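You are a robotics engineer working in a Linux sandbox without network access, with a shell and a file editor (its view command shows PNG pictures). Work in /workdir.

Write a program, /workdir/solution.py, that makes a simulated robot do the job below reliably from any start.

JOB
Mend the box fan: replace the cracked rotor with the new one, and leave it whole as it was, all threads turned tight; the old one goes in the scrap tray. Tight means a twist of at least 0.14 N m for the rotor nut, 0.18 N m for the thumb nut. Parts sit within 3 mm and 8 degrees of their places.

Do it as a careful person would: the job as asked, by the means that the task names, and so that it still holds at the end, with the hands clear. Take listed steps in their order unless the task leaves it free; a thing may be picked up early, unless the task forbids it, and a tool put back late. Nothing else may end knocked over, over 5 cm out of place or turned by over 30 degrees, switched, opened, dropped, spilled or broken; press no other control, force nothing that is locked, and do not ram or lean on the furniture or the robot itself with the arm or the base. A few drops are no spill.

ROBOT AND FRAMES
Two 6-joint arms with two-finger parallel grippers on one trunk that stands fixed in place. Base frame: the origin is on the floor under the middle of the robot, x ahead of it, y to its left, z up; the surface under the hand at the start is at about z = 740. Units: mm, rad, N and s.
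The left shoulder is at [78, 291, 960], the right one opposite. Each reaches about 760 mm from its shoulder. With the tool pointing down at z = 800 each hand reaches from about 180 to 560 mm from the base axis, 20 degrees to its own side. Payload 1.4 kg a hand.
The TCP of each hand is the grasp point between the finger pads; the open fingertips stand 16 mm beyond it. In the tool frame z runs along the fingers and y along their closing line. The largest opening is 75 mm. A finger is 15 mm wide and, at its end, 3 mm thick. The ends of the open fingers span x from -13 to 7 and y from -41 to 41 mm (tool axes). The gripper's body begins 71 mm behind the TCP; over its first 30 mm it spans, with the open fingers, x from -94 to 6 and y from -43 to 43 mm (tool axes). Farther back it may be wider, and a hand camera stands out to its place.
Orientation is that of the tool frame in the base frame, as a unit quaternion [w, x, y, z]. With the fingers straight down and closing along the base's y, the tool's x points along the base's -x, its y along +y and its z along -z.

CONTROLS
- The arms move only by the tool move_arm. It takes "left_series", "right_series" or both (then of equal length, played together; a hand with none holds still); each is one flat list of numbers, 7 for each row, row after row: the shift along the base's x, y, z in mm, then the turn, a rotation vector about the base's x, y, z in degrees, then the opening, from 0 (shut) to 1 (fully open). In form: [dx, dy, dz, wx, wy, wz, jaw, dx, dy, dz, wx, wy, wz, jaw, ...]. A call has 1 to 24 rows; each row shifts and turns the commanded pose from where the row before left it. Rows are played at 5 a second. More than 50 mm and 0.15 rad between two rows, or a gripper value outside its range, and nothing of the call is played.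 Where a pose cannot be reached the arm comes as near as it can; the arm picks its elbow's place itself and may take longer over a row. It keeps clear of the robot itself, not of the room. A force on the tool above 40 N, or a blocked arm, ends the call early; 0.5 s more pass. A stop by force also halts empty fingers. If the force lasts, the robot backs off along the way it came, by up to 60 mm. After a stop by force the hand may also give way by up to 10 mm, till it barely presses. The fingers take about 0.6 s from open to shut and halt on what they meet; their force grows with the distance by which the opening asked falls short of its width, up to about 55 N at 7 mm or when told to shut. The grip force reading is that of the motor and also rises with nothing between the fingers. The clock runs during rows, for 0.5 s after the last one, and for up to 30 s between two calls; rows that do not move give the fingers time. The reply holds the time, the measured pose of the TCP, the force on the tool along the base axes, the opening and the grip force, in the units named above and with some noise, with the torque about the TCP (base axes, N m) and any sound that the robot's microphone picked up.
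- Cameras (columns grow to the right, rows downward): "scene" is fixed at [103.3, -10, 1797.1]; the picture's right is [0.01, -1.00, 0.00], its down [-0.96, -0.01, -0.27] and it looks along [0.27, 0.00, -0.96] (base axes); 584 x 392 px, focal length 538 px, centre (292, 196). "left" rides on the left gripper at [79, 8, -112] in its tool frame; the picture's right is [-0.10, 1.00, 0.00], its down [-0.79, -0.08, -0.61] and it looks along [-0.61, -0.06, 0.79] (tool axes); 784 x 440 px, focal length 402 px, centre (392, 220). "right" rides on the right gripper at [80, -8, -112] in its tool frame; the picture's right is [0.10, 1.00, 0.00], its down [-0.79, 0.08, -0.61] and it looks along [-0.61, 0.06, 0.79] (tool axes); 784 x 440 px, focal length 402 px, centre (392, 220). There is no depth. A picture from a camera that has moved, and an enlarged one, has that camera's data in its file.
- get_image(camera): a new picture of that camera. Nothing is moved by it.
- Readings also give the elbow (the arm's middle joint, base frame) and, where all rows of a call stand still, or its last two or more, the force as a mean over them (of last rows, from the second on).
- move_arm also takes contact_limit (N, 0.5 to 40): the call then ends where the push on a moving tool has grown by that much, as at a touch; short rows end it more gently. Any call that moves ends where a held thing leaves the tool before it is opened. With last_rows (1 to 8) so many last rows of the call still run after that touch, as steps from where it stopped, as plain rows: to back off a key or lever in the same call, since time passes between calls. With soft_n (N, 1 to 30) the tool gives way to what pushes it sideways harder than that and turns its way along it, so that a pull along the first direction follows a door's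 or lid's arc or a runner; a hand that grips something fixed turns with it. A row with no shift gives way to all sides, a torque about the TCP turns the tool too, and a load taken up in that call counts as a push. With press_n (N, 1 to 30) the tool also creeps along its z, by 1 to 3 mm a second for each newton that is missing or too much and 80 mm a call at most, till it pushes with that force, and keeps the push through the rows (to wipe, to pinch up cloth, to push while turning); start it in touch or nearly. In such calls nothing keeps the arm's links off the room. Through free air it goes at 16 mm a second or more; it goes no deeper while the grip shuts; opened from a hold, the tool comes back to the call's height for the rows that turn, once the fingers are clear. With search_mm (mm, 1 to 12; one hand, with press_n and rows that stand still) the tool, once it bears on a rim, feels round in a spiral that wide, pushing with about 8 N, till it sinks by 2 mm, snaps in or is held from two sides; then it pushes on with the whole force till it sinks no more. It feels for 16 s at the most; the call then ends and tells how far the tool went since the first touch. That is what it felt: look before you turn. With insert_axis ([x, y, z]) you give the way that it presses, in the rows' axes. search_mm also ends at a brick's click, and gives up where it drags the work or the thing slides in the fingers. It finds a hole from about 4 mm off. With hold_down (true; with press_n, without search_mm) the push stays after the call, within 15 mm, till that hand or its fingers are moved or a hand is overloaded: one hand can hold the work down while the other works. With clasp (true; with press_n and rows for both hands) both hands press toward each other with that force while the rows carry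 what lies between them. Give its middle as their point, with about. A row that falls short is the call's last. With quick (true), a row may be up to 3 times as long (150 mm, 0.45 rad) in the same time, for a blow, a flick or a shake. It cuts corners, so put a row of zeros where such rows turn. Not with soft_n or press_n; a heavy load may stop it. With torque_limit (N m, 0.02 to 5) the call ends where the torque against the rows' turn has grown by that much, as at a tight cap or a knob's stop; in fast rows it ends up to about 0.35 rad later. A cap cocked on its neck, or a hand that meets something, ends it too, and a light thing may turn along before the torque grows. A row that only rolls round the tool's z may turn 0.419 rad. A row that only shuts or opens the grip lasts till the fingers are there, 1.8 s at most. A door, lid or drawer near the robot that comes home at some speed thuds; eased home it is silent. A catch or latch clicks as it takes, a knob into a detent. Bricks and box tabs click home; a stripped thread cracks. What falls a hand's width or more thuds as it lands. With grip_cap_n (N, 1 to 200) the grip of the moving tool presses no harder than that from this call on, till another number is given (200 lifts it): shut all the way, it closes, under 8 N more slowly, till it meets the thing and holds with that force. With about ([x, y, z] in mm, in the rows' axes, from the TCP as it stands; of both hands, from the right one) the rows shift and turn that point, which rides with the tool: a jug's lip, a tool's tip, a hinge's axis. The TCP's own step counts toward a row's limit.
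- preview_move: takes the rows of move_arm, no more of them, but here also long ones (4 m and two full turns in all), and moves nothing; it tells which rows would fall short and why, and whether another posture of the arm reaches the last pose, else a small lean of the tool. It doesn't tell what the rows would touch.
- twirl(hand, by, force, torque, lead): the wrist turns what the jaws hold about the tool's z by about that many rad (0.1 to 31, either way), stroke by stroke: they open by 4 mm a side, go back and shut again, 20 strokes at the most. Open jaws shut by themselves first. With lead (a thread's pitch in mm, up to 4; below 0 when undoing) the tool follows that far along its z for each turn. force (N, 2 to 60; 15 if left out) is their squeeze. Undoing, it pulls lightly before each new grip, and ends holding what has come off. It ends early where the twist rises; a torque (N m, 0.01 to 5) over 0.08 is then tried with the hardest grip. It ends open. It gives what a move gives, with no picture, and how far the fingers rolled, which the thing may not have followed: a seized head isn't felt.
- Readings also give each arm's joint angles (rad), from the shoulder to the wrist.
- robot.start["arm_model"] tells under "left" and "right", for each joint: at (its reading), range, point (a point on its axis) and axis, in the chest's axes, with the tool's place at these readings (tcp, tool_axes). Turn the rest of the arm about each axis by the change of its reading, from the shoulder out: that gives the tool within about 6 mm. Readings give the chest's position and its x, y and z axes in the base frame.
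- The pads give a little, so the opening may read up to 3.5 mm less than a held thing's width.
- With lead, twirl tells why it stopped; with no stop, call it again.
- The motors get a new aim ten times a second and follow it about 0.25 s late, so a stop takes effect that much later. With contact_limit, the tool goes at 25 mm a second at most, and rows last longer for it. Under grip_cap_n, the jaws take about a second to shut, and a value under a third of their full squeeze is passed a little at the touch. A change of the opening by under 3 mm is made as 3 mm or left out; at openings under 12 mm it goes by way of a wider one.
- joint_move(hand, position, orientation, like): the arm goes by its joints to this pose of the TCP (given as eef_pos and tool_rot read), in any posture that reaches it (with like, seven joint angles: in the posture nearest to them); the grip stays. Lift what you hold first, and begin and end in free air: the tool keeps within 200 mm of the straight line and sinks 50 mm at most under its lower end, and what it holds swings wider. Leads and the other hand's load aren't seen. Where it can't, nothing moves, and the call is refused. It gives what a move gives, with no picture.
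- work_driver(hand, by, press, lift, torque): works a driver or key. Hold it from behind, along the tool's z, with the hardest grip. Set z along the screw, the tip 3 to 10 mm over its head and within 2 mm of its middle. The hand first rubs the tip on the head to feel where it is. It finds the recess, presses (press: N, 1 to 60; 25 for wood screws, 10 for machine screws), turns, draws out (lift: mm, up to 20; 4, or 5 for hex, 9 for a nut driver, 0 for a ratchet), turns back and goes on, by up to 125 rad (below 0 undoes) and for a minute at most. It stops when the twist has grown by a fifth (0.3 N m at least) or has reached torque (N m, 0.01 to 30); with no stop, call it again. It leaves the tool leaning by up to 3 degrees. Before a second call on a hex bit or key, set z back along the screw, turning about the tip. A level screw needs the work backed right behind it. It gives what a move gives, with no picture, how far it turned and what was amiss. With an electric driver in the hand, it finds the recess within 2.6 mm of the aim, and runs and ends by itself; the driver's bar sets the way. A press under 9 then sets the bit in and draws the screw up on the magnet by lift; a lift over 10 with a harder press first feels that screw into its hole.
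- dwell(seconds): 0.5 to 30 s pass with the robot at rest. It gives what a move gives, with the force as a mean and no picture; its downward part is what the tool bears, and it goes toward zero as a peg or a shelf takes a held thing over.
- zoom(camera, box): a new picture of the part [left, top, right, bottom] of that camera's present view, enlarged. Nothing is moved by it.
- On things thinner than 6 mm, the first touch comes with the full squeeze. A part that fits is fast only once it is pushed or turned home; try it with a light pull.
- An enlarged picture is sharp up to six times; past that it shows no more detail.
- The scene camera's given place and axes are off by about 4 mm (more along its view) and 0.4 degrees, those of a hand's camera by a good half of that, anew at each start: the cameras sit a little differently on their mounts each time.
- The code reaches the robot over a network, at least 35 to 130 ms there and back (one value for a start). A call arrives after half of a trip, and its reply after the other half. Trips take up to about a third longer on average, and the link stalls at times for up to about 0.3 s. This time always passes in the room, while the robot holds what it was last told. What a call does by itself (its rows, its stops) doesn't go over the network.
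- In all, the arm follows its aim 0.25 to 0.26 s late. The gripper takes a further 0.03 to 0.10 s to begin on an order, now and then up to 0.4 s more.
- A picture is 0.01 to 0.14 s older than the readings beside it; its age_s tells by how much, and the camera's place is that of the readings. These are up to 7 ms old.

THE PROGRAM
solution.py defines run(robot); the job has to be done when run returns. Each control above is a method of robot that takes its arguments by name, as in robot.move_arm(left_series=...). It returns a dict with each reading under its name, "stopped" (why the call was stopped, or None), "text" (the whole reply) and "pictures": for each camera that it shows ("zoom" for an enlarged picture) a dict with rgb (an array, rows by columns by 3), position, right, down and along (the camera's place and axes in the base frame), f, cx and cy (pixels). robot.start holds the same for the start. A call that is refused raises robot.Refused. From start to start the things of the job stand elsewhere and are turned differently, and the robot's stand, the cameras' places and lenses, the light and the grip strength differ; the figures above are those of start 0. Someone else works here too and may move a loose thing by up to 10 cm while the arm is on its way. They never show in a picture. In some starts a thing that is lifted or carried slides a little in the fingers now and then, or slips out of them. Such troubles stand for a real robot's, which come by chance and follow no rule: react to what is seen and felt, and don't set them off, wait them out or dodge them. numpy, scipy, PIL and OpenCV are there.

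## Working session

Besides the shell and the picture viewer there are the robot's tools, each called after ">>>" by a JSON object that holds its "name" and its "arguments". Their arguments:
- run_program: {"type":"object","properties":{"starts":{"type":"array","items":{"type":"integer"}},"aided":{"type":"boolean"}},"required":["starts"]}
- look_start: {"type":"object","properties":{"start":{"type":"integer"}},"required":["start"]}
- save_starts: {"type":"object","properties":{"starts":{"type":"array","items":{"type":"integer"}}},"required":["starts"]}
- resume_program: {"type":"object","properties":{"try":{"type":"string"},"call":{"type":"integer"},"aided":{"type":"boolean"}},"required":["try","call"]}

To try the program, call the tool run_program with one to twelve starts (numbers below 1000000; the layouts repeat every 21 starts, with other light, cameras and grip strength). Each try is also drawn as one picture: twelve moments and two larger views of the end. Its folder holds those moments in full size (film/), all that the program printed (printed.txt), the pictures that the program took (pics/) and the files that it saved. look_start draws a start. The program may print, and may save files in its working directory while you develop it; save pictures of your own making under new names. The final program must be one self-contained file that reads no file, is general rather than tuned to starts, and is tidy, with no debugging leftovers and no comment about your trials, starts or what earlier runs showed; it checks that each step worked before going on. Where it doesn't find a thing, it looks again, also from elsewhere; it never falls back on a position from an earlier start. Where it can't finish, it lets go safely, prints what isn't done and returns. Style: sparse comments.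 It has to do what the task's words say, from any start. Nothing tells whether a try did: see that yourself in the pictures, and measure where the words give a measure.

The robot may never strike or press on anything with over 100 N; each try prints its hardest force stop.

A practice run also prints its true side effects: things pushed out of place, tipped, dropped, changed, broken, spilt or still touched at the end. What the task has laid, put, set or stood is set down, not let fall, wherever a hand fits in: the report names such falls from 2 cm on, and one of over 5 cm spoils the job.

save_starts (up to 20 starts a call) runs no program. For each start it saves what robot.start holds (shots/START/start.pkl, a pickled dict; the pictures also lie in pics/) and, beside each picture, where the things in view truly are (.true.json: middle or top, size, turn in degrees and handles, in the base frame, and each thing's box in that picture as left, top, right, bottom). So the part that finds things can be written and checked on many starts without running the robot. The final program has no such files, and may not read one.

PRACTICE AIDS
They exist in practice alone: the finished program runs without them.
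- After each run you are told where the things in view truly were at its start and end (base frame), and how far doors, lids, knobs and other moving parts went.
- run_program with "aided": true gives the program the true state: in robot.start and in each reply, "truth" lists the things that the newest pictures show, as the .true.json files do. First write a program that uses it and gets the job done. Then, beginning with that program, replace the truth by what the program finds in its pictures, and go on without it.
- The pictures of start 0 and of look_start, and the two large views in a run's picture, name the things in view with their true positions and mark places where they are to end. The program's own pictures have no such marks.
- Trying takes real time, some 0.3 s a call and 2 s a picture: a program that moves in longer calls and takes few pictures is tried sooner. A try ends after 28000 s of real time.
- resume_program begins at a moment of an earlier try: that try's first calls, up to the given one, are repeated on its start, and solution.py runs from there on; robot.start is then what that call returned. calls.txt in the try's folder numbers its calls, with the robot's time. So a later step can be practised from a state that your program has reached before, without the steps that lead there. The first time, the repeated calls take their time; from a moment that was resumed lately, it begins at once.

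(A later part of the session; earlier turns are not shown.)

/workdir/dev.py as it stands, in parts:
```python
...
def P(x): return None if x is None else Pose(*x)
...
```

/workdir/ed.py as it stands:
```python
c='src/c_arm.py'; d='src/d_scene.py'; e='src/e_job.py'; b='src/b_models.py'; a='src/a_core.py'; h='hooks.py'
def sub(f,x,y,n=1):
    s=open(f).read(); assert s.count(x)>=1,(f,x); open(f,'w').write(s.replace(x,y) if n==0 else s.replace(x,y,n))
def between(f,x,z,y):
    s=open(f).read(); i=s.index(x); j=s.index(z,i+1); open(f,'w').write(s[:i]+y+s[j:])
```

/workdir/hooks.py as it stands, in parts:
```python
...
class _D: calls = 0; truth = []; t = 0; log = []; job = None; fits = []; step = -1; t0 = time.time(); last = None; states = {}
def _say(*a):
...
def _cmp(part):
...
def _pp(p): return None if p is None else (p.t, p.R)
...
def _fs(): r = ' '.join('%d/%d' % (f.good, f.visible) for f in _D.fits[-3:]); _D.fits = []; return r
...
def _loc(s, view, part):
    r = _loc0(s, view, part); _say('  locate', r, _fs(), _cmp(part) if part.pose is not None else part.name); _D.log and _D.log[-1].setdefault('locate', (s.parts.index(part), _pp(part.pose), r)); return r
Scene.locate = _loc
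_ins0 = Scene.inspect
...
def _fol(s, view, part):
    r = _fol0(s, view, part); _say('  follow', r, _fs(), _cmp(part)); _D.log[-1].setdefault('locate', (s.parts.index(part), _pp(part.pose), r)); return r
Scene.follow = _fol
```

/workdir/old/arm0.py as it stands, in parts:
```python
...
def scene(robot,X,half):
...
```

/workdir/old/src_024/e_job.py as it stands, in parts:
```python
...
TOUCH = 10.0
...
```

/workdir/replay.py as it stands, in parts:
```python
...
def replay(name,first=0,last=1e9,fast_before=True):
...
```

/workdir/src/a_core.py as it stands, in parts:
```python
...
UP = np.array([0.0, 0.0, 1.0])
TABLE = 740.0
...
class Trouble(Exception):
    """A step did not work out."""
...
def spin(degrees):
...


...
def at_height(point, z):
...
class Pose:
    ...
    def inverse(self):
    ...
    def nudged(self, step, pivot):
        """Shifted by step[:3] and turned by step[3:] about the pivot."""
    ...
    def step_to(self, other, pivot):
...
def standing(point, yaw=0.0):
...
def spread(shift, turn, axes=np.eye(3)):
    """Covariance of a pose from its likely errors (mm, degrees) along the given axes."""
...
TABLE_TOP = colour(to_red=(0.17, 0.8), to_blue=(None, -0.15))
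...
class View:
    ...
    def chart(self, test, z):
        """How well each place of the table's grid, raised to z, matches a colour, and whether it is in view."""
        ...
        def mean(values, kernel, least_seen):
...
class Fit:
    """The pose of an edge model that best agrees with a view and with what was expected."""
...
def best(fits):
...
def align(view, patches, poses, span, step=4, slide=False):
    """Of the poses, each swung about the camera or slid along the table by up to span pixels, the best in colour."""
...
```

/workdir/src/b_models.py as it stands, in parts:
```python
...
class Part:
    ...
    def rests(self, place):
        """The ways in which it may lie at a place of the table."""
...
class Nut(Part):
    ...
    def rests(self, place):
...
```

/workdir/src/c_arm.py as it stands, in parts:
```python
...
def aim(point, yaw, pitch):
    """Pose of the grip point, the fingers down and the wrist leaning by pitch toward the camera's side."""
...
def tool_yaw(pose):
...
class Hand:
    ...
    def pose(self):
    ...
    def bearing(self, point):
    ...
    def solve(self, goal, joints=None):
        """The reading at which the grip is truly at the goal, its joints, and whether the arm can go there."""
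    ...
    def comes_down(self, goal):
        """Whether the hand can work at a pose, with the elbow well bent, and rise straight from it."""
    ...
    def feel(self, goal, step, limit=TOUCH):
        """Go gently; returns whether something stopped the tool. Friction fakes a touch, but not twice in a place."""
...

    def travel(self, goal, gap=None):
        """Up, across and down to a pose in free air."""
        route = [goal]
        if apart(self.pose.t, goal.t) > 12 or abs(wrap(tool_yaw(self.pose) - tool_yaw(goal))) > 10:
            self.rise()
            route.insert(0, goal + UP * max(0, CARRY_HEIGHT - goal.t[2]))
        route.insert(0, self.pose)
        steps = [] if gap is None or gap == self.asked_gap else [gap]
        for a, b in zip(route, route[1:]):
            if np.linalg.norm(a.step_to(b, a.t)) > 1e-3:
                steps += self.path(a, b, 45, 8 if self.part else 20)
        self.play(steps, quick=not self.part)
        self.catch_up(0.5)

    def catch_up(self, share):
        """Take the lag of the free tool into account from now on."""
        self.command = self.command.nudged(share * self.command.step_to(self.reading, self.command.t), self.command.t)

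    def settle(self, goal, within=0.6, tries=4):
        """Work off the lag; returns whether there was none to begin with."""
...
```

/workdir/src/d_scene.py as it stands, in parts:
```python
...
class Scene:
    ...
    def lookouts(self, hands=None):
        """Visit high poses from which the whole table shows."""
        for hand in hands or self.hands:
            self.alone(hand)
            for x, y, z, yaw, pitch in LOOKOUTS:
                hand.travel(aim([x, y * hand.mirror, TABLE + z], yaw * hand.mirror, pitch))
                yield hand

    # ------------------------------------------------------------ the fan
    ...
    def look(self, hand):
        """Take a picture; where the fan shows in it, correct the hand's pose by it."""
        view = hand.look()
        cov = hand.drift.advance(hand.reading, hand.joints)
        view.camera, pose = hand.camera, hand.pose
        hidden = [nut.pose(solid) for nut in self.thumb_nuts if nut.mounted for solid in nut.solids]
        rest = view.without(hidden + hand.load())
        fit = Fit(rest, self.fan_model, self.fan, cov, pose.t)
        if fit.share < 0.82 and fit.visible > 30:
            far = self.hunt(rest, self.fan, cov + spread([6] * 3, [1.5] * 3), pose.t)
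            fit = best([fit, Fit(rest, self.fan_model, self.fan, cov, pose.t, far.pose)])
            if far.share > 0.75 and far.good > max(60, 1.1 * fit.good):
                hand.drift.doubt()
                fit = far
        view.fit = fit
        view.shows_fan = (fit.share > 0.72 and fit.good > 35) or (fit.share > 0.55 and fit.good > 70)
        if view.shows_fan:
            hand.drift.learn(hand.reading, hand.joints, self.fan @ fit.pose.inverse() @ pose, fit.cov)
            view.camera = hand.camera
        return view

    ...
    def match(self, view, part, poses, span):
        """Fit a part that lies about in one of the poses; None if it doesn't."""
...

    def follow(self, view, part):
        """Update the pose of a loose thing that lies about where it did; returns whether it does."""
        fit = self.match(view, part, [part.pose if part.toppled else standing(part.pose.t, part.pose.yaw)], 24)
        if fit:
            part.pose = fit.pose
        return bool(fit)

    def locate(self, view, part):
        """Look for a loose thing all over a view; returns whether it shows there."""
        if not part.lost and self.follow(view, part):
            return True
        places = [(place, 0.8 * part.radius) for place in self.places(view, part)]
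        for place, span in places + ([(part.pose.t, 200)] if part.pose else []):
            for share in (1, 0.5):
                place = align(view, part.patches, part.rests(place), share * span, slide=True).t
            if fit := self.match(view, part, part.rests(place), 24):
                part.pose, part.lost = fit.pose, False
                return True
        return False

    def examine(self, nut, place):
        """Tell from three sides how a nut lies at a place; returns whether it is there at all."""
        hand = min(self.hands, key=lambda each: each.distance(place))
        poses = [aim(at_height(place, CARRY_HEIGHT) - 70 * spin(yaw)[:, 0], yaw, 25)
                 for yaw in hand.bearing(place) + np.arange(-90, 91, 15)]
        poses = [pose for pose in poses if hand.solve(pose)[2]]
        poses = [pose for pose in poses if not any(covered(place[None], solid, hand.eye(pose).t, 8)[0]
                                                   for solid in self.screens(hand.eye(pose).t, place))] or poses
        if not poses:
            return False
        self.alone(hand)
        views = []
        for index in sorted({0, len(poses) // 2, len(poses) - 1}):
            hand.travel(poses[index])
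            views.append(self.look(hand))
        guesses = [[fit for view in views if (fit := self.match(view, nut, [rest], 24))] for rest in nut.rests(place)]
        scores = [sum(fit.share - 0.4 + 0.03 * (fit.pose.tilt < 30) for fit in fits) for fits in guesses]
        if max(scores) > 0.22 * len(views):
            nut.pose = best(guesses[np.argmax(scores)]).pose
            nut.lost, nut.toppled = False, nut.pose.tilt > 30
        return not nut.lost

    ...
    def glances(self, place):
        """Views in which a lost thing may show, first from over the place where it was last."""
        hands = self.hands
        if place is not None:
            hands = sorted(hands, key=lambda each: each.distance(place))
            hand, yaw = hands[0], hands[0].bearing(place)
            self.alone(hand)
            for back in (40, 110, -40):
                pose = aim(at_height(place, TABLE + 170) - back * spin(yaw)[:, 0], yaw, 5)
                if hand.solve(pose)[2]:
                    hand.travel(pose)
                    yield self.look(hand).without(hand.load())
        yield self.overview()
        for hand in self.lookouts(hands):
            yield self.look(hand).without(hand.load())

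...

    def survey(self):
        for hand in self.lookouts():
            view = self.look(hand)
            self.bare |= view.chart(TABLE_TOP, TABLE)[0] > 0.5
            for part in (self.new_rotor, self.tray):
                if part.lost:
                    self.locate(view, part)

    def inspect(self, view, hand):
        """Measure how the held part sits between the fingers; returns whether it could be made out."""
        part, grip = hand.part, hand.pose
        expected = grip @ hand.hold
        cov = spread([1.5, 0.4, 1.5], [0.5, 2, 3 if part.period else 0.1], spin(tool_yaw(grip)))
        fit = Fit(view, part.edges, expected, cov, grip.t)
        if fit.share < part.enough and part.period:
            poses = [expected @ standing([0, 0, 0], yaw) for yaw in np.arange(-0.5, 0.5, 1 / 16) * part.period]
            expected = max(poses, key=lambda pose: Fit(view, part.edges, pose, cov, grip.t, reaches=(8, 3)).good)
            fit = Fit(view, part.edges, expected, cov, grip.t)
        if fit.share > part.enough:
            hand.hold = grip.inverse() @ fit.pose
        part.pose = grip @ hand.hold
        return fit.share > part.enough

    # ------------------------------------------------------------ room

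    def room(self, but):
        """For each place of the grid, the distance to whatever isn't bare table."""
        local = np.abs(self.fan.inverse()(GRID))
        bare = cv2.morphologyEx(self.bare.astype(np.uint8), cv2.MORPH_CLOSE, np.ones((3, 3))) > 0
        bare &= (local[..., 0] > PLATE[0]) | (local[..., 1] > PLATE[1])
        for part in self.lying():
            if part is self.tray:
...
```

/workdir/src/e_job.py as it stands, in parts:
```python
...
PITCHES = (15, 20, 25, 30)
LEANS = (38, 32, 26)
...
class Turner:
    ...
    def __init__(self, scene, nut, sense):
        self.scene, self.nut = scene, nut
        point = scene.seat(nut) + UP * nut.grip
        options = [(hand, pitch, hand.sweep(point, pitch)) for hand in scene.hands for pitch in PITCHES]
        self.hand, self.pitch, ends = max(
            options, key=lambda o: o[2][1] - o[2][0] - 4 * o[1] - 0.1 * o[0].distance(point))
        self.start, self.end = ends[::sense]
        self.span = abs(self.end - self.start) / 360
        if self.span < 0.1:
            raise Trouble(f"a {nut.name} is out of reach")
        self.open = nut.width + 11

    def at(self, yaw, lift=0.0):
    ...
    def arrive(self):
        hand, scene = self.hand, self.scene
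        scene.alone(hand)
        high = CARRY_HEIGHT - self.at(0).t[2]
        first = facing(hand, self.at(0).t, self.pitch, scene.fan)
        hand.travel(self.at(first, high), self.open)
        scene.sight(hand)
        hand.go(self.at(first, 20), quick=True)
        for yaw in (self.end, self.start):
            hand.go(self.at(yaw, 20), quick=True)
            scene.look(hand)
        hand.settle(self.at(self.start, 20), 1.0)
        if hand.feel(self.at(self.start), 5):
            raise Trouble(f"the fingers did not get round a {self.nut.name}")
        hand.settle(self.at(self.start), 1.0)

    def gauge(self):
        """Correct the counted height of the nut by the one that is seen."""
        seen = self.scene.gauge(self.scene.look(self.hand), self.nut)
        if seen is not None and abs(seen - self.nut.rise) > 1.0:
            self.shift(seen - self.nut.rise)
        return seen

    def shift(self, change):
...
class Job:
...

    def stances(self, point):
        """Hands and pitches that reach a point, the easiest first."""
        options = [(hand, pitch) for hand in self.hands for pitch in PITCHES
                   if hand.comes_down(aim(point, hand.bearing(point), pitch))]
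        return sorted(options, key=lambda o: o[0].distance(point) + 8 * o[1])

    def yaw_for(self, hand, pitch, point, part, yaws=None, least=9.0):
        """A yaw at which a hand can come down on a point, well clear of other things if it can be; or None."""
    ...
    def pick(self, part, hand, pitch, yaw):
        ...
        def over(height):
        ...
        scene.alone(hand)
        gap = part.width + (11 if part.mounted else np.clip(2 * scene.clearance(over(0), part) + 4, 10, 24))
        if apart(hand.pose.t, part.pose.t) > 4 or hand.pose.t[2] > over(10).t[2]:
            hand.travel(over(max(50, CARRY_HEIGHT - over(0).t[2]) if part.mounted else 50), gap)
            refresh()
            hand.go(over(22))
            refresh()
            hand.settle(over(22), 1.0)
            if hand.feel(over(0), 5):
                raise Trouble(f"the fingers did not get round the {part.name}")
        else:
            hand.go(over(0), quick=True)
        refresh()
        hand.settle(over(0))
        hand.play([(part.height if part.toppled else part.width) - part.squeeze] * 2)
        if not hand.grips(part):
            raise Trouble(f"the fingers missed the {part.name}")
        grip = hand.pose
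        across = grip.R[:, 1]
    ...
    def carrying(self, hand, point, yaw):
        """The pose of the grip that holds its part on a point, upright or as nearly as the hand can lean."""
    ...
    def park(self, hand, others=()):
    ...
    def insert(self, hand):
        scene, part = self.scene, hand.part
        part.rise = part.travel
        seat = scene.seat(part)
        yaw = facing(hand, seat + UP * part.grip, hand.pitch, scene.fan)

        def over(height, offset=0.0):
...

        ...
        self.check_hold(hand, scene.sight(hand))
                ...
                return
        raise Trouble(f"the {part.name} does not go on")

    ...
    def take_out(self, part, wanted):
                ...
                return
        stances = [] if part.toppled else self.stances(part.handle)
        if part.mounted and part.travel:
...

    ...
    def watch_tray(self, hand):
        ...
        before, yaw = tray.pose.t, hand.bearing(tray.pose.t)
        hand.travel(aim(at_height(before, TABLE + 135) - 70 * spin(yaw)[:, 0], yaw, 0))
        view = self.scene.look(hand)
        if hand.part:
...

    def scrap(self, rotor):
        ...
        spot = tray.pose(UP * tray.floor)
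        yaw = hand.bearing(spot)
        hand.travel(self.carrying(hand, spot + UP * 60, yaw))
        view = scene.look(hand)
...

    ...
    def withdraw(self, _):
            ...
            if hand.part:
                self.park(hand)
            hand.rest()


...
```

```bash
cd /workdir && python - <<'E'
from ed import *
# --- look
sub(d,"if far.share > 0.75 and far.good > max(60, 1.1 * fit.good):","if far.share > 0.75 and far.good > max(40 if far.share > 0.9 else 60, 1.1 * fit.good):")
# --- locate returns the fit; survey keeps the best
between(d,"    def follow(self, view, part):","    def examine(",'''    def follow(self, view, part):
        """Update the pose of a loose thing that lies about where it did; returns the fit, if it does."""
        fit = self.match(view, part, [part.pose if part.toppled else standing(part.pose.t, part.pose.yaw)], 24)
        if fit:
            part.pose = fit.pose
        return fit

    def locate(self, view, part):
        """Look for a flat loose thing all over a view; returns the fit, if it shows there."""
        if not part.lost and (fit := self.follow(view, part)):
            return fit
        places = [(place, 0.8 * part.radius) for place in self.places(view, part)]
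        for place, span in places + ([(part.pose.t, 200)] if part.pose else []):
            for share in (1, 0.5):
                place = align(view, part.patches, part.rests(place), share * span, slide=True).t
            if fit := self.match(view, part, part.rests(place), 24):
                part.pose, part.lost = fit.pose, False
                return fit
        return None

''')
between(d,"    def survey(self):","    def inspect(",'''    def survey(self):
        found = {self.new_rotor: [], self.tray: []}
        for hand in self.lookouts():
            view = self.look(hand)
            self.bare |= view.chart(TABLE_TOP, TABLE)[0] > 0.5
            for part, fits in found.items():
                if fit := self.locate(view, part):
                    fits.append(fit)
                    part.pose = best(fits).pose

''')
sub(d,'''                hand.travel(aim([x, y * hand.mirror, TABLE + z], yaw * hand.mirror, pitch))
                yield hand
''','''                if hand.peer([x, y * hand.mirror, TABLE + z], yaw * hand.mirror, pitch):
                    yield hand
''')
sub(d,'''                pose = aim(at_height(place, TABLE + 170) - back * spin(yaw)[:, 0], yaw, 5)
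                if hand.solve(pose)[2]:
                    hand.travel(pose)
''','''                if hand.peer(at_height(place, TABLE + 170) - back * spin(yaw)[:, 0], yaw, 5):
''')
sub(c,'''    def catch_up(self, share):''','''    def peer(self, point, yaw, pitch):
        """Go to a high point, leaning more than asked if need be; returns whether it is within reach."""
        for more in (0, 5, 10, 15, 25):
            if self.solve(aim(point, yaw, pitch + more))[2]:
                self.travel(aim(point, yaw, pitch + more))
                return True
        return False

    def catch_up(self, share):''')
sub(c,'''    def travel(self, goal, gap=None):''','''    def straddle(self, goal, part):
        """Lower the open fingers round a part."""
        if self.feel(goal, 5, 1.4 * TOUCH) and self.pose.t[2] > goal.t[2] + 4:
            raise Trouble(f"the fingers did not get round the {part.name}")

    def travel(self, goal, gap=None):''')
sub(e,'''        if hand.feel(self.at(self.start), 5):
            raise Trouble(f"the fingers did not get round a {self.nut.name}")
        hand.settle(self.at(self.start), 1.0)
''','''        hand.straddle(self.at(self.start), self.nut)
        hand.settle(self.at(self.start), 1.0)
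        seen = scene.gauge(scene.look(hand), self.nut)
        if seen is not None and abs(seen - self.nut.rise) < 1.5:
            self.bias = seen - self.nut.rise
''')
sub(e,'''            if hand.feel(over(0), 5):
                raise Trouble(f"the fingers did not get round the {part.name}")
''','''            hand.straddle(over(0), part)
''')
sub(e,"        self.open = nut.width + 11\n","        self.open, self.bias = nut.width + 11, 0.0\n")
sub(e,'''        if seen is not None and abs(seen - self.nut.rise) > 1.0:
            self.shift(seen - self.nut.rise)
''','''        if seen is not None and abs(seen - self.bias - self.nut.rise) > 1.0:
            self.shift(seen - self.bias - self.nut.rise)
''')
# --- stances
sub(e,'''    def stances(self, point):
        """Hands and pitches that reach a point, the easiest first."""
        options = [(hand, pitch) for hand in self.hands for pitch in PITCHES
                   if hand.comes_down(aim(point, hand.bearing(point), pitch))]
''','''    def stances(self, point, pitches=PITCHES):
        """Hands and pitches that reach a point, the easiest first."""
        options = [(hand, pitch) for hand in self.hands for pitch in pitches
                   if any(hand.comes_down(aim(point, hand.bearing(point) + off, pitch)) for off in (0, 60, -60))]
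''')
sub(e,"stances = [] if part.toppled else self.stances(part.handle)","stances = [] if part.toppled else self.stances(part.handle, PITCHES + LEANS[:1])")
sub(e,'''        hand.travel(aim(at_height(before, TABLE + 135) - 70 * spin(yaw)[:, 0], yaw, 0))
''','''        any(hand.peer(at_height(before, TABLE + 135) - back * spin(yaw)[:, 0], yaw, 0) for back in (70, 0))
''')
sub(e,'''        yaw = hand.bearing(spot)
        hand.travel(self.carrying(hand, spot + UP * 60, yaw))''','''        yaw = self.yaw_for(hand, hand.pitch, spot + UP * rotor.grip, rotor, least=1)
        if yaw is None:
            raise Trouble("the scrap tray is out of reach")
        hand.travel(self.carrying(hand, spot + UP * 60, yaw))''')
sub(e,'''        raise Trouble(f"the {part.name} does not go on")''','''        self.park(hand)
        raise Trouble(f"the {part.name} does not go on")''')
sub(h,"_say('  locate', r, _fs()","_say('  locate', bool(r), _fs()")
sub(h,"_pp(part.pose), r)); return r\nScene.locate","_pp(part.pose), bool(r))); return r\nScene.locate")
sub(h,"_say('  follow', r, _fs(), _cmp(part)); _D.log[-1].setdefault('locate', (s.parts.index(part), _pp(part.pose), r))","_say('  follow', bool(r), _fs(), _cmp(part)); _D.log[-1].setdefault('locate', (s.parts.index(part), _pp(part.pose), bool(r)))")
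E
grep -n "yaw_for" src/e_job.py
```

```text
124:    def yaw_for(self, hand, pitch, point, part, yaws=None, least=9.0):
140:        return self.yaw_for(hand, pitch, part.handle, part, yaws, 1)
147:            yaw = self.yaw_for(hand, side * lean, nut.handle, nut, head + 90 + 90 * side, 2)
153:            yaw = self.yaw_for(hand, pitch, nut.handle, nut, yaws, 1)
170:                yaws = [self.yaw_for(hand, pitch, spot + UP * part.grip, loose) for hand, pitch in stances]
388:        yaw = self.yaw_for(hand, hand.pitch, spot + UP * rotor.grip, rotor, least=1)
```

```bash
cd /workdir && python - <<'E'
from ed import *
sub(e,"stances = [] if part.toppled else self.stances(part.handle, PITCHES + LEANS[:1])","stances = [] if part.toppled else self.stances(part.handle, PITCHES + (() if part.mounted else LEANS[:1]))")
between(d,"    def inspect(self, view, hand):","    # ------------------------------------------------------------ room",'''    def inspect(self, view, hand):
        """Measure how the held part sits between the fingers; returns whether it could be made out."""
        part, grip = hand.part, hand.pose
        expected, axes = grip @ hand.hold, spin(tool_yaw(grip))
        cov = spread([1.5, 0.4, 1.5], [0.5, 2, 3 if part.period else 0.1], axes)
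        fit = Fit(view, part.edges, expected, cov, grip.t)
        if fit.share < part.enough + 0.2:
            turned = [expected @ standing([0, 0, 0], share * part.period)
                      for share in (np.arange(-0.5, 0.5, 1 / 16) if part.period and fit.share < part.enough else [])]
            slid = [expected.nudged(np.concatenate([axes @ [x, 0, z], np.radians(tilt) * axes[:, 1]]), grip.t)
                    for x, z, tilt in itertools.product((-4, 0, 4), (-4, 0), (-10, 0, 10))]
            rough = best(Fit(view, part.edges, pose, 4 * cov, grip.t, reaches=(8, 4, 2)) for pose in turned + slid)
            refit = Fit(view, part.edges, rough.pose, cov, grip.t)
            fit = refit if refit.good > 1.15 * fit.good else fit
        if fit.share > part.enough:
            hand.hold = grip.inverse() @ fit.pose
        part.pose = grip @ hand.hold
        return fit.share > part.enough

''')
E
cat > t21.py <<'E'
"""inspect after a made-up slide"""
from replay import *
rng=np.random.default_rng(1); R={}
for name in sys.argv[1:]:
    for l,J,S,h,v in replay(name):
        if 'inspect' not in l or not h.part or rng.random()<0.5: continue
        part=h.part; grip=h.pose; hold0=h.hold; t=time.time(); ok0=S.inspect(v,h); dt=time.time()-t; ref=part.pose; hold=h.hold
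        logged=P(l['inspect'][1]); d0=(grip.inverse()@ref).step_to(P(l['pose']).inverse()@logged,np.zeros(3))
        axes=spin(tool_yaw(grip)); x,z,tilt,yw=rng.uniform(-4,4),rng.uniform(0,5),rng.uniform(-12,12),rng.uniform(-4,4)*(part.period>0)
        h.hold=grip.inverse()@ref.nudged(np.r_[axes@[x,0,z],np.radians(tilt)*axes[:,1]+np.radians(yw)*UP],grip.t)
        ok=S.inspect(v,h); e=np.linalg.norm(part.pose(UP*0)-ref(UP*0)); ang=np.degrees(np.arccos(np.clip(part.pose.R[:,2]@ref.R[:,2],-1,1)))
        R.setdefault(part.name,[]).append((ok0,np.linalg.norm(d0[:3]),dt,ok,e,ang))
for k,r in R.items():
    r=np.array(r,float); m=r[:,3]>0
    print('%-14s n %d plain ok %d change max %.1f dt %.2f | slid ok %d err med %.1f p90 %.1f max %.1f ang med %.1f p90 %.1f'%(k,len(r),r[:,0].sum(),r[:,1].max(),r[:,2].mean(),m.sum(),np.median(r[m,4]),np.percentile(r[m,4],90),r[m,4].max(),np.median(r[m,5]),np.percentile(r[m,5],90)))
E
export OMP_NUM_THREADS=1 OPENBLAS_NUM_THREADS=1
time (python t21.py 029_start25 029_start54 > /tmp/a.txt & python t21.py 029_start13 029_start32 > /tmp/b.txt; wait); cat /tmp/a.txt /tmp/b.txt
```

```text
thumb nut      n 26 plain ok 26 change max 0.0 dt 0.03 | slid ok 26 err med 0.4 p90 0.9 max 1.5 ang med 1.2 p90 3.9
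guard          n 10 plain ok 10 change max 0.1 dt 0.36 | slid ok 7 err med 0.0 p90 0.1 max 0.1 ang med 0.0 p90 0.0
rotor nut      n 9 plain ok 8 change max 0.4 dt 0.06 | slid ok 8 err med 1.2 p90 1.5 max 1.9 ang med 1.2 p90 2.0
cracked rotor  n 7 plain ok 7 change max 0.0 dt 0.86 | slid ok 7 err med 0.1 p90 0.2 max 0.3 ang med 0.0 p90 0.1
new rotor      n 6 plain ok 6 change max 0.1 dt 0.58 | slid ok 6 err med 0.2 p90 0.4 max 0.4 ang med 0.1 p90 0.1
thumb nut      n 40 plain ok 40 change max 0.0 dt 0.04 | slid ok 40 err med 0.5 p90 1.3 max 3.1 ang med 0.8 p90 3.4
guard          n 10 plain ok 10 change max 0.0 dt 0.17 | slid ok 7 err med 0.0 p90 0.0 max 0.0 ang med 0.0 p90 0.0
rotor nut      n 8 plain ok 8 change max 0.0 dt 0.02 | slid ok 8 err med 0.8 p90 2.1 max 3.3 ang med 1.0 p90 2.7
cracked rotor  n 6 plain ok 6 change max 1.0 dt 0.83 | slid ok 6 err med 0.1 p90 0.9 max 1.4 ang med 0.1 p90 0.2
new rotor      n 5 plain ok 5 change max 0.0 dt 0.47 | slid ok 5 err med 0.1 p90 0.5 max 0.5 ang med 0.0 p90 0.1
real	1m58.188s
user	3m45.478s
sys	0m5.009s
```

```bash
cd /workdir && ls && wc -l src/*.py && cat build.sh && cat src/a_core.py
```

```text
ba.py
blade.py
build.sh
dev.py
dims.py
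ed.py
exp1.py
fanfit.py
fing.pkl
fing.py
hooks.py
kin.py
mont.py
old
pics
reach.py
replay.py
repstat.py
runs
shots
solution.py
src
start0
t1.py
t10.py
t11.py
t12.py
t13.py
t14.py
t15.py
t16.py
t17.py
t18.py
t19.py
t2.py
t20.py
t21.py
t3.py
t4.py
t5.py
t6.py
t7.py
t8.py
t9.py
tr.sh
view
  390 src/a_core.py
  239 src/b_models.py
  312 src/c_arm.py
  289 src/d_scene.py
  444 src/e_job.py
 1674 total
#!/bin/bash
# build.sh clean | build.sh dev ["extra python"]
cd /workdir
cat src/a_core.py src/b_models.py src/c_arm.py src/d_scene.py src/e_job.py > solution.py
if [ "$1" != clean ]; then cat hooks.py >> solution.py; echo "$2" >> solution.py; fi
python -c "import solution" && wc -l solution.py
"""Swap the cracked rotor of a box fan, guided by the two hand cameras.

Lengths are in mm; yaw and pitch of a tool are in degrees.
"""
import copy
import functools
import itertools
import re

import cv2
import numpy as np
from scipy.spatial.transform import Rotation

UP = np.array([0.0, 0.0, 1.0])
TABLE = 740.0
TABLE_COLOUR = np.array([67.0, 100.0, 132.0])
GLARE_HUE = np.array([1.0, 1.2, 1.16])  # what is overexposed passes for both green and pale
CELL = 2.5
GRID = np.stack(np.meshgrid(np.arange(120, 760, CELL), np.arange(-700, 700, CELL), [0], indexing="ij"), -1)[:, :, 0]


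class Trouble(Exception):
    """A step did not work out."""


# ---------------------------------------------------------------- geometry

def rot(vector):
    return Rotation.from_rotvec(vector).as_matrix()


def rotvec(matrix):
    return Rotation.from_matrix(matrix).as_rotvec()


def spin(degrees):
    return rot(UP * np.radians(degrees))


def unit(vector):
    return vector / (np.linalg.norm(vector, axis=-1, keepdims=True) + 1e-12)


def heading(vector):
    return np.degrees(np.arctan2(vector[1], vector[0]))


def wrap(angle, period=360):
    return (angle + period / 2) % period - period / 2


def apart(a, b):
    """Distance as seen from above."""
    return np.linalg.norm((np.asarray(a) - b)[..., :2], axis=-1)


def at_height(point, z):
    return np.array([point[0], point[1], z])


def ring(radius, z, count, start=0.0, end=360.0):
    a = np.radians(start + (np.arange(count) + 0.5) / count * (end - start))
    return np.stack([radius * np.cos(a), radius * np.sin(a), np.full(count, float(z))], 1)


class Pose:
    def __init__(self, t=(0, 0, 0), R=np.eye(3)):
        self.t, self.R = np.array(t, float), R

    def __call__(self, points):
        return np.asarray(points, float) @ self.R.T + self.t

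    def __matmul__(self, other):
        return Pose(self(other.t), self.R @ other.R)

    def __add__(self, shift):
        return Pose(self.t + shift, self.R)

    def inverse(self):
        return Pose(-self.R.T @ self.t, self.R.T)

    def nudged(self, step, pivot):
        """Shifted by step[:3] and turned by step[3:] about the pivot."""
        turn = rot(step[3:6])
        return Pose(turn @ (self.t - pivot) + pivot + step[:3], turn @ self.R)

    def step_to(self, other, pivot):
        change = other @ self.inverse()
        return np.concatenate([change(pivot) - pivot, rotvec(change.R)])

    @property
    def yaw(self):
        return heading(self.R[:, 0])

    @property
    def tilt(self):
        return np.degrees(np.arccos(np.clip(self.R[2, 2], -1, 1)))


def standing(point, yaw=0.0):
    return Pose(point, spin(yaw))


def spread(shift, turn, axes=np.eye(3)):
    """Covariance of a pose from its likely errors (mm, degrees) along the given axes."""
    both = np.kron(np.eye(2), axes)
    return both @ np.diag(np.concatenate([shift, np.radians(turn)]) ** 2) @ both.T


# ---------------------------------------------------------------- pictures

def above(value, level, width):
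    return 1 / (1 + np.exp(np.clip((level - value) / width, -30, 30)))


def tones(rgb):
    """Brightness, and the log ratios of green to red and of green to blue."""
    log = np.log(np.maximum(rgb, 0) + 3.0)
    return rgb.mean(-1), log[..., 1] - log[..., 0], log[..., 1] - log[..., 2]


def colour(bright=(None, None), to_red=(None, None), to_blue=(None, None)):
    def test(rgb):
        score = 1.0
        for value, (low, high), width in zip(tones(rgb), (bright, to_red, to_blue), (7, 0.028, 0.025)):
            if low is not None:
                score = score * above(value, low, width)
            if high is not None:
                score = score * above(-value, -high, width)
        return score * np.ones(rgb.shape[:-1])
    return test


@functools.lru_cache(None)
def other(test):
    return lambda rgb: 1 - test(rgb)


def between(inner, outer=None):
    """Test for an edge from one colour to another, or to anything else."""
    outer = outer or other(inner)
    return lambda inside, outside: inner(inside) * outer(outside)


ANY = colour()
BLUE = colour(to_red=(0.17, None), to_blue=(None, -0.15))
TABLE_TOP = colour(to_red=(0.17, 0.8), to_blue=(None, -0.15))
GREEN = colour((45, None), (0.14, None), (-0.04, None))
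DARK = colour((None, 102), (-0.12, 0.2), (-0.17, None))
PALE = colour((80, None), (-0.12, 0.22), (-0.17, 0.17))
BROWN = colour((35, None), (-0.3, 0.08), (0.22, None))
ORANGE = colour((25, None), (-1.0, -0.33), (0.25, None))
RED = colour((25, None), (None, -0.5), (None, 0.22))


def dark_rim(inside, outside):
    bright = inside.mean(-1)
    return np.maximum(DARK(inside), above(-bright, -26, 3)) * np.maximum(
        (BLUE(outside) + RED(outside)) * above(bright, 26, 3), above(outside.mean(-1) - 1.2 * bright, 4, 2))


class View:
    """A picture, colour-balanced on the table top, with the pose of its camera."""

    def __init__(self, picture, camera, gain=None):
        rgb = picture["rgb"].astype(np.float32)
        small = cv2.blur(rgb, (5, 5))[::4, ::4]
        bright, to_red, to_blue = tones(small)
        table = small[(to_blue < -0.14) & (to_red > 0.12) & (bright > 40)]
        if len(table) > 300:
            gain = TABLE_COLOUR / np.median(table, 0)
        self.gain = np.ones(3) if gain is None else gain
        glare = above(np.minimum(rgb[..., 1], rgb[..., 2] + 8), 238, 4)[..., None]
        rgb = rgb * self.gain
        self.rgb = (rgb + glare * np.maximum(0, rgb[..., :1] * GLARE_HUE - rgb)).astype(np.float32)
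        self.camera, self.focal = camera, picture["f"]
        self.centre = np.array([picture["cx"], picture["cy"]]) - 0.5
        self.clear = np.zeros(rgb.shape[:2], np.float32)
        self.clear[4:-4, 4:-4] = 1

    def project(self, points):
        local = (np.asarray(points, float) - self.camera.t) @ self.camera.R
        return local[..., :2] / np.maximum(local[..., 2:], 1) * self.focal + self.centre

    def ray(self, pixels):
        flat = (np.asarray(pixels, float) - self.centre) / self.focal
        return unit(np.concatenate([flat, np.ones_like(flat[..., :1])], -1)) @ self.camera.R.T

    def on_plane(self, pixels, z):
        ray = self.ray(pixels)
        return self.camera.t + ray * (z - self.camera.t[2]) / np.minimum(ray[..., 2:], -0.02)

    def sample(self, image, pixels):
        grid = pixels.reshape(len(pixels), -1, 2).astype(np.float32)
        values = cv2.remap(image, grid[..., 0], grid[..., 1], cv2.INTER_LINEAR)
        return values.reshape(pixels.shape[:-1] + image.shape[2:])

    def outline(self, points):
        return cv2.convexHull(np.clip(self.project(points), -5000, 5000).astype(np.int32))

    def without(self, solids):
        view = copy.copy(self)
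        view.clear = self.clear.copy()
        for solid in solids:
            if ((solid - self.camera.t) @ self.camera.R[:, 2]).max() > 20:
                cv2.fillConvexPoly(view.clear, self.outline(solid), 0)
        return view

    def chart(self, test, z):
        """How well each place of the table's grid, raised to z, matches a colour, and whether it is in view."""
        pixels = self.project(GRID + UP * z)
        seen = (self.sample(self.clear, pixels) > 0.99) & (apart(GRID, self.camera.t) < 2.5 * (self.camera.t[2] - z))
        return (test(self.sample(cv2.blur(self.rgb, (3, 3)), pixels)) * seen).astype(np.float32), seen

    def spots(self, test, z, inner, outer, count=5, least=0.25):
        """Places where a disc of one colour lies within a band of table or tray, best first."""
        match, seen = self.chart(test, z)
        clutter = np.maximum(match, seen - self.chart(BLUE, z)[0] - self.chart(RED, z)[0])
        reach = int(outer[1] / CELL) + 1
        radius = CELL * np.hypot(*np.mgrid[-reach:reach + 1, -reach:reach + 1])

        def mean(values, kernel, least_seen):
            kernel = (kernel / kernel.sum()).astype(np.float32)
            share = cv2.filter2D(seen.astype(np.float32), -1, kernel)
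            return cv2.filter2D(values, -1, kernel) / np.maximum(share, least_seen)

        score = mean(match, radius <= inner, 0.7) - mean(clutter, (radius >= outer[0]) & (radius <= outer[1]), 0.3)
        places = []
        while len(places) < count and score.max() > least:
            places.append(GRID[np.unravel_index(score.argmax(), score.shape)] + UP * z)
            score[apart(GRID, places[-1]) < outer[0]] = 0
        return places


# ---------------------------------------------------------------- fitting models to pictures

class Edges:
    """Points on a model's edges: place, tangent, outward side, and a test of the colours across."""

    def __init__(self):
        self.rows = np.zeros((0, 11))
        self.tests = []

    point = property(lambda self: self.rows[:, 0:3])
    along = property(lambda self: self.rows[:, 3:6])
    out = property(lambda self: self.rows[:, 6:9])
    kind = property(lambda self: self.rows[:, 9])
    loose = property(lambda self: self.rows[:, 10:])

    def add(self, points, along, out, test, loose=False):
        if test not in self.tests:
            self.tests.append(test)
        rows = np.zeros((len(points), 11))
        rows[:, 0:3], rows[:, 3:6], rows[:, 6:9] = points, along, out
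        rows[:, 9:] = self.tests.index(test), loose
        self.rows = np.vstack([self.rows, rows])

    def line(self, a, b, out, test, count, margin=0.04, loose=False):
        share = np.linspace(margin, 1 - margin, count)[:, None]
        self.add(a + share * (b - a), unit(b - a), out, test, loose)

    def circle(self, centre, radius, test, count, start=0.0, end=360.0, side=1):
        out = ring(1, 0, count, start, end)
        self.add(centre + radius * out, np.cross(UP, out), side * out, test)

    def silhouette(self, solid, eye, test, spacing=1.5):
        corners = solid[cv2.convexHull(flatten(solid, solid, eye), returnPoints=False)[:, 0]]
        closed = np.vstack([corners, corners[:1]])
        steps = np.diff(closed, axis=0)
        length = np.concatenate([[0], np.cumsum(np.linalg.norm(steps, axis=1))])
        marks = np.arange(spacing / 2, length[-1], spacing)
        points = np.stack([np.interp(marks, length, axis) for axis in closed.T], 1)
        self.add(points, unit(steps[np.searchsorted(length, marks) - 1]), unit(points - solid.mean(0)), test)

    def keep(self, chosen):
        self.rows = self.rows[chosen]
        return self


def flatten(points, solid, eye):
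    """Points as seen from the eye, in mm on a plane through the solid."""
    towards = solid.mean(0) - eye
    across = unit(np.cross(towards, [0.3, 0.9, 0.1]))
    rays = points - eye
    rays = rays * (towards @ towards / np.maximum(rays @ towards, 1))[:, None]
    return (rays @ np.stack([across, np.cross(unit(towards), across)], 1)).astype(np.float32)


def covered(points, solid, eye, margin=0.0):
    """Which points lie within a convex solid's outline, seen from the eye."""
    hull = cv2.convexHull(flatten(solid, solid, eye))
    depths = [cv2.pointPolygonTest(hull, (float(u), float(v)), True) for u, v in flatten(points, solid, eye)]
    return np.array(depths) > -margin


def find_edges(view, edges, pose, reach):
    """For each model point, the best edge pixel within reach, its normal and its strength."""
    pixels = view.project(pose(edges.point))
    tangent = unit(view.project(pose(edges.point + 0.1 * edges.along)) - pixels)
    normal = tangent[:, ::-1] * [1, -1]
    normal *= np.sign(((view.project(pose(edges.point + 0.1 * edges.out)) - pixels) * normal).sum(1))[:, None]
    offsets = np.arange(-reach - 4, reach + 5)
    probes = pixels[:, None] + offsets[None, :, None] * normal[:, None]
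    profile = sum(view.sample(view.rgb, probes + k * tangent[:, None]) for k in (-1.5, -0.5, 0.5, 1.5)) / 4

    def at(shift):
        return profile[:, 4 + shift:len(offsets) - 4 + shift]

    inside, outside = (at(-2) + at(-3)) / 2, (at(2) + at(3)) / 2
    slope = [((at(k + 1) - at(k - 1)) * unit(outside - inside)).sum(-1) for k in (-1, 0, 1)]
    score = np.minimum(slope[1], np.linalg.norm(outside - inside, axis=-1))
    score = np.minimum(score, 60 + 0.1 * score) * ((slope[1] >= slope[0]) & (slope[1] > slope[2]))
    score *= np.sqrt(130 / np.clip((inside + outside).mean(-1), 40, 130))
    for kind, test in enumerate(edges.tests):
        chosen = edges.kind == kind
        score[chosen] *= test(inside[chosen], outside[chosen])
    score *= view.sample(view.clear, probes[:, 4:-4]) > 0.99
    best = np.argmax(score * np.exp(-0.5 * (offsets[4:-4] / (0.8 * reach + 0.5)) ** 2), 1)
    rows = np.arange(len(pixels))
    before, peak, after = (s[rows, best] for s in slope)
    fraction = np.clip(0.5 * (before - after) / np.minimum(before - 2 * peak + after, -1e-6), -0.6, 0.6)
    return pixels + (offsets[4 + best] + fraction)[:, None] * normal, normal, score[rows, best]


class Fit:
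    """The pose of an edge model that best agrees with a view and with what was expected."""

    LOOSE = np.array([0.8, 0.8, 0.01])

    def __init__(self, view, model, expected, cov, pivot, start=None, reaches=(8, 5, 3, 2, 2)):
        weight = np.diag(np.concatenate([np.zeros(6), self.LOOSE ** -2]))
        weight[:6, :6] = np.linalg.inv(cov)
        state = np.concatenate([expected.step_to(start or expected, pivot), np.zeros(3)])
        probes = np.diag([1e-2] * 3 + [1e-4] * 3 + [1e-2, 1e-2, 1e-4])
        for reach in reaches:
            pose = expected.nudged(state, pivot)
            edges = model(pose.inverse()(view.camera.t))
            edges.keep(view.sample(view.clear, view.project(pose(edges.point))) > 0.99)
            self.visible = len(edges.rows)
            if self.visible < 8:
                self.pose, self.cov, self.good, self.share = pose, cov, 0, 0.0
                return
            goal, normal, strength = find_edges(view, edges, pose, reach + 2 * int(edges.loose.any()))

            def misses(s):
                shift = np.append(s[6:8], 0) + s[8] * np.cross(UP, edges.point)
                pixels = view.project(expected.nudged(s, pivot)(edges.point + edges.loose * shift))
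                return ((pixels - goal) * normal).sum(1)

            for rounds in range(4):
                miss = misses(state)
                slopes = np.stack([(misses(state + p) - miss) / p.sum() for p in probes], 1)
                trust = (strength > 7) / (1 + (miss / max(0.6, reach / (2 + rounds))) ** 2) ** 2
                trust /= (1.5 * max(1, reach / 2)) ** 2
                information = slopes.T @ (slopes * trust[:, None]) + weight
                state = state - np.linalg.solve(information, slopes.T @ (trust * miss) + weight @ state)
        self.pose = expected.nudged(state, pivot)
        self.cov = np.linalg.inv(information)[:6, :6]
        self.good = int(((strength > 7) & (np.abs(misses(state)) < 1)).sum())
        self.share = self.good / self.visible


def best(fits):
    return max(fits, key=lambda fit: fit.good)


def align(view, patches, poses, span, step=4, slide=False):
    """Of the poses, each swung about the camera or slid along the table by up to span pixels, the best in colour."""
    half = int(span / step)
    size = 2 * half + 1
    small = cv2.resize(view.rgb, None, fx=2 / step, fy=2 / step, interpolation=cv2.INTER_AREA)
    maps, best_score, best = {}, -np.inf, None
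    for pose in poses:
        scores = np.zeros((size, size))
        for points, test in patches(pose.inverse()(view.camera.t)):
            if test not in maps:
                match = cv2.resize(test(small) - 0.45, None, fx=0.5, fy=0.5, interpolation=cv2.INTER_AREA)
                maps[test] = np.pad(match * cv2.resize(view.clear, match.shape[::-1]), size)
            image = maps[test]
            for u, v in np.round((view.project(pose(points)) + 0.5) / step - 0.5).astype(int) + size - half:
                if 0 <= u <= image.shape[1] - size and 0 <= v <= image.shape[0] - size:
                    scores += image[v:v + size, u:u + size]
        if scores.max() > best_score:
            best_score, best = scores.max(), (pose, np.unravel_index(scores.argmax(), scores.shape))
    pose, (row, column) = best
    pixel = view.project(pose.t) + (np.array([column, row]) - half) * step
    if slide:
        return Pose(view.on_plane(pixel, pose.t[2]), pose.R)
    swing = np.cross(unit(pose.t - view.camera.t), view.ray(pixel))
    return pose.nudged(np.concatenate([np.zeros(3), swing]), view.camera.t)
```

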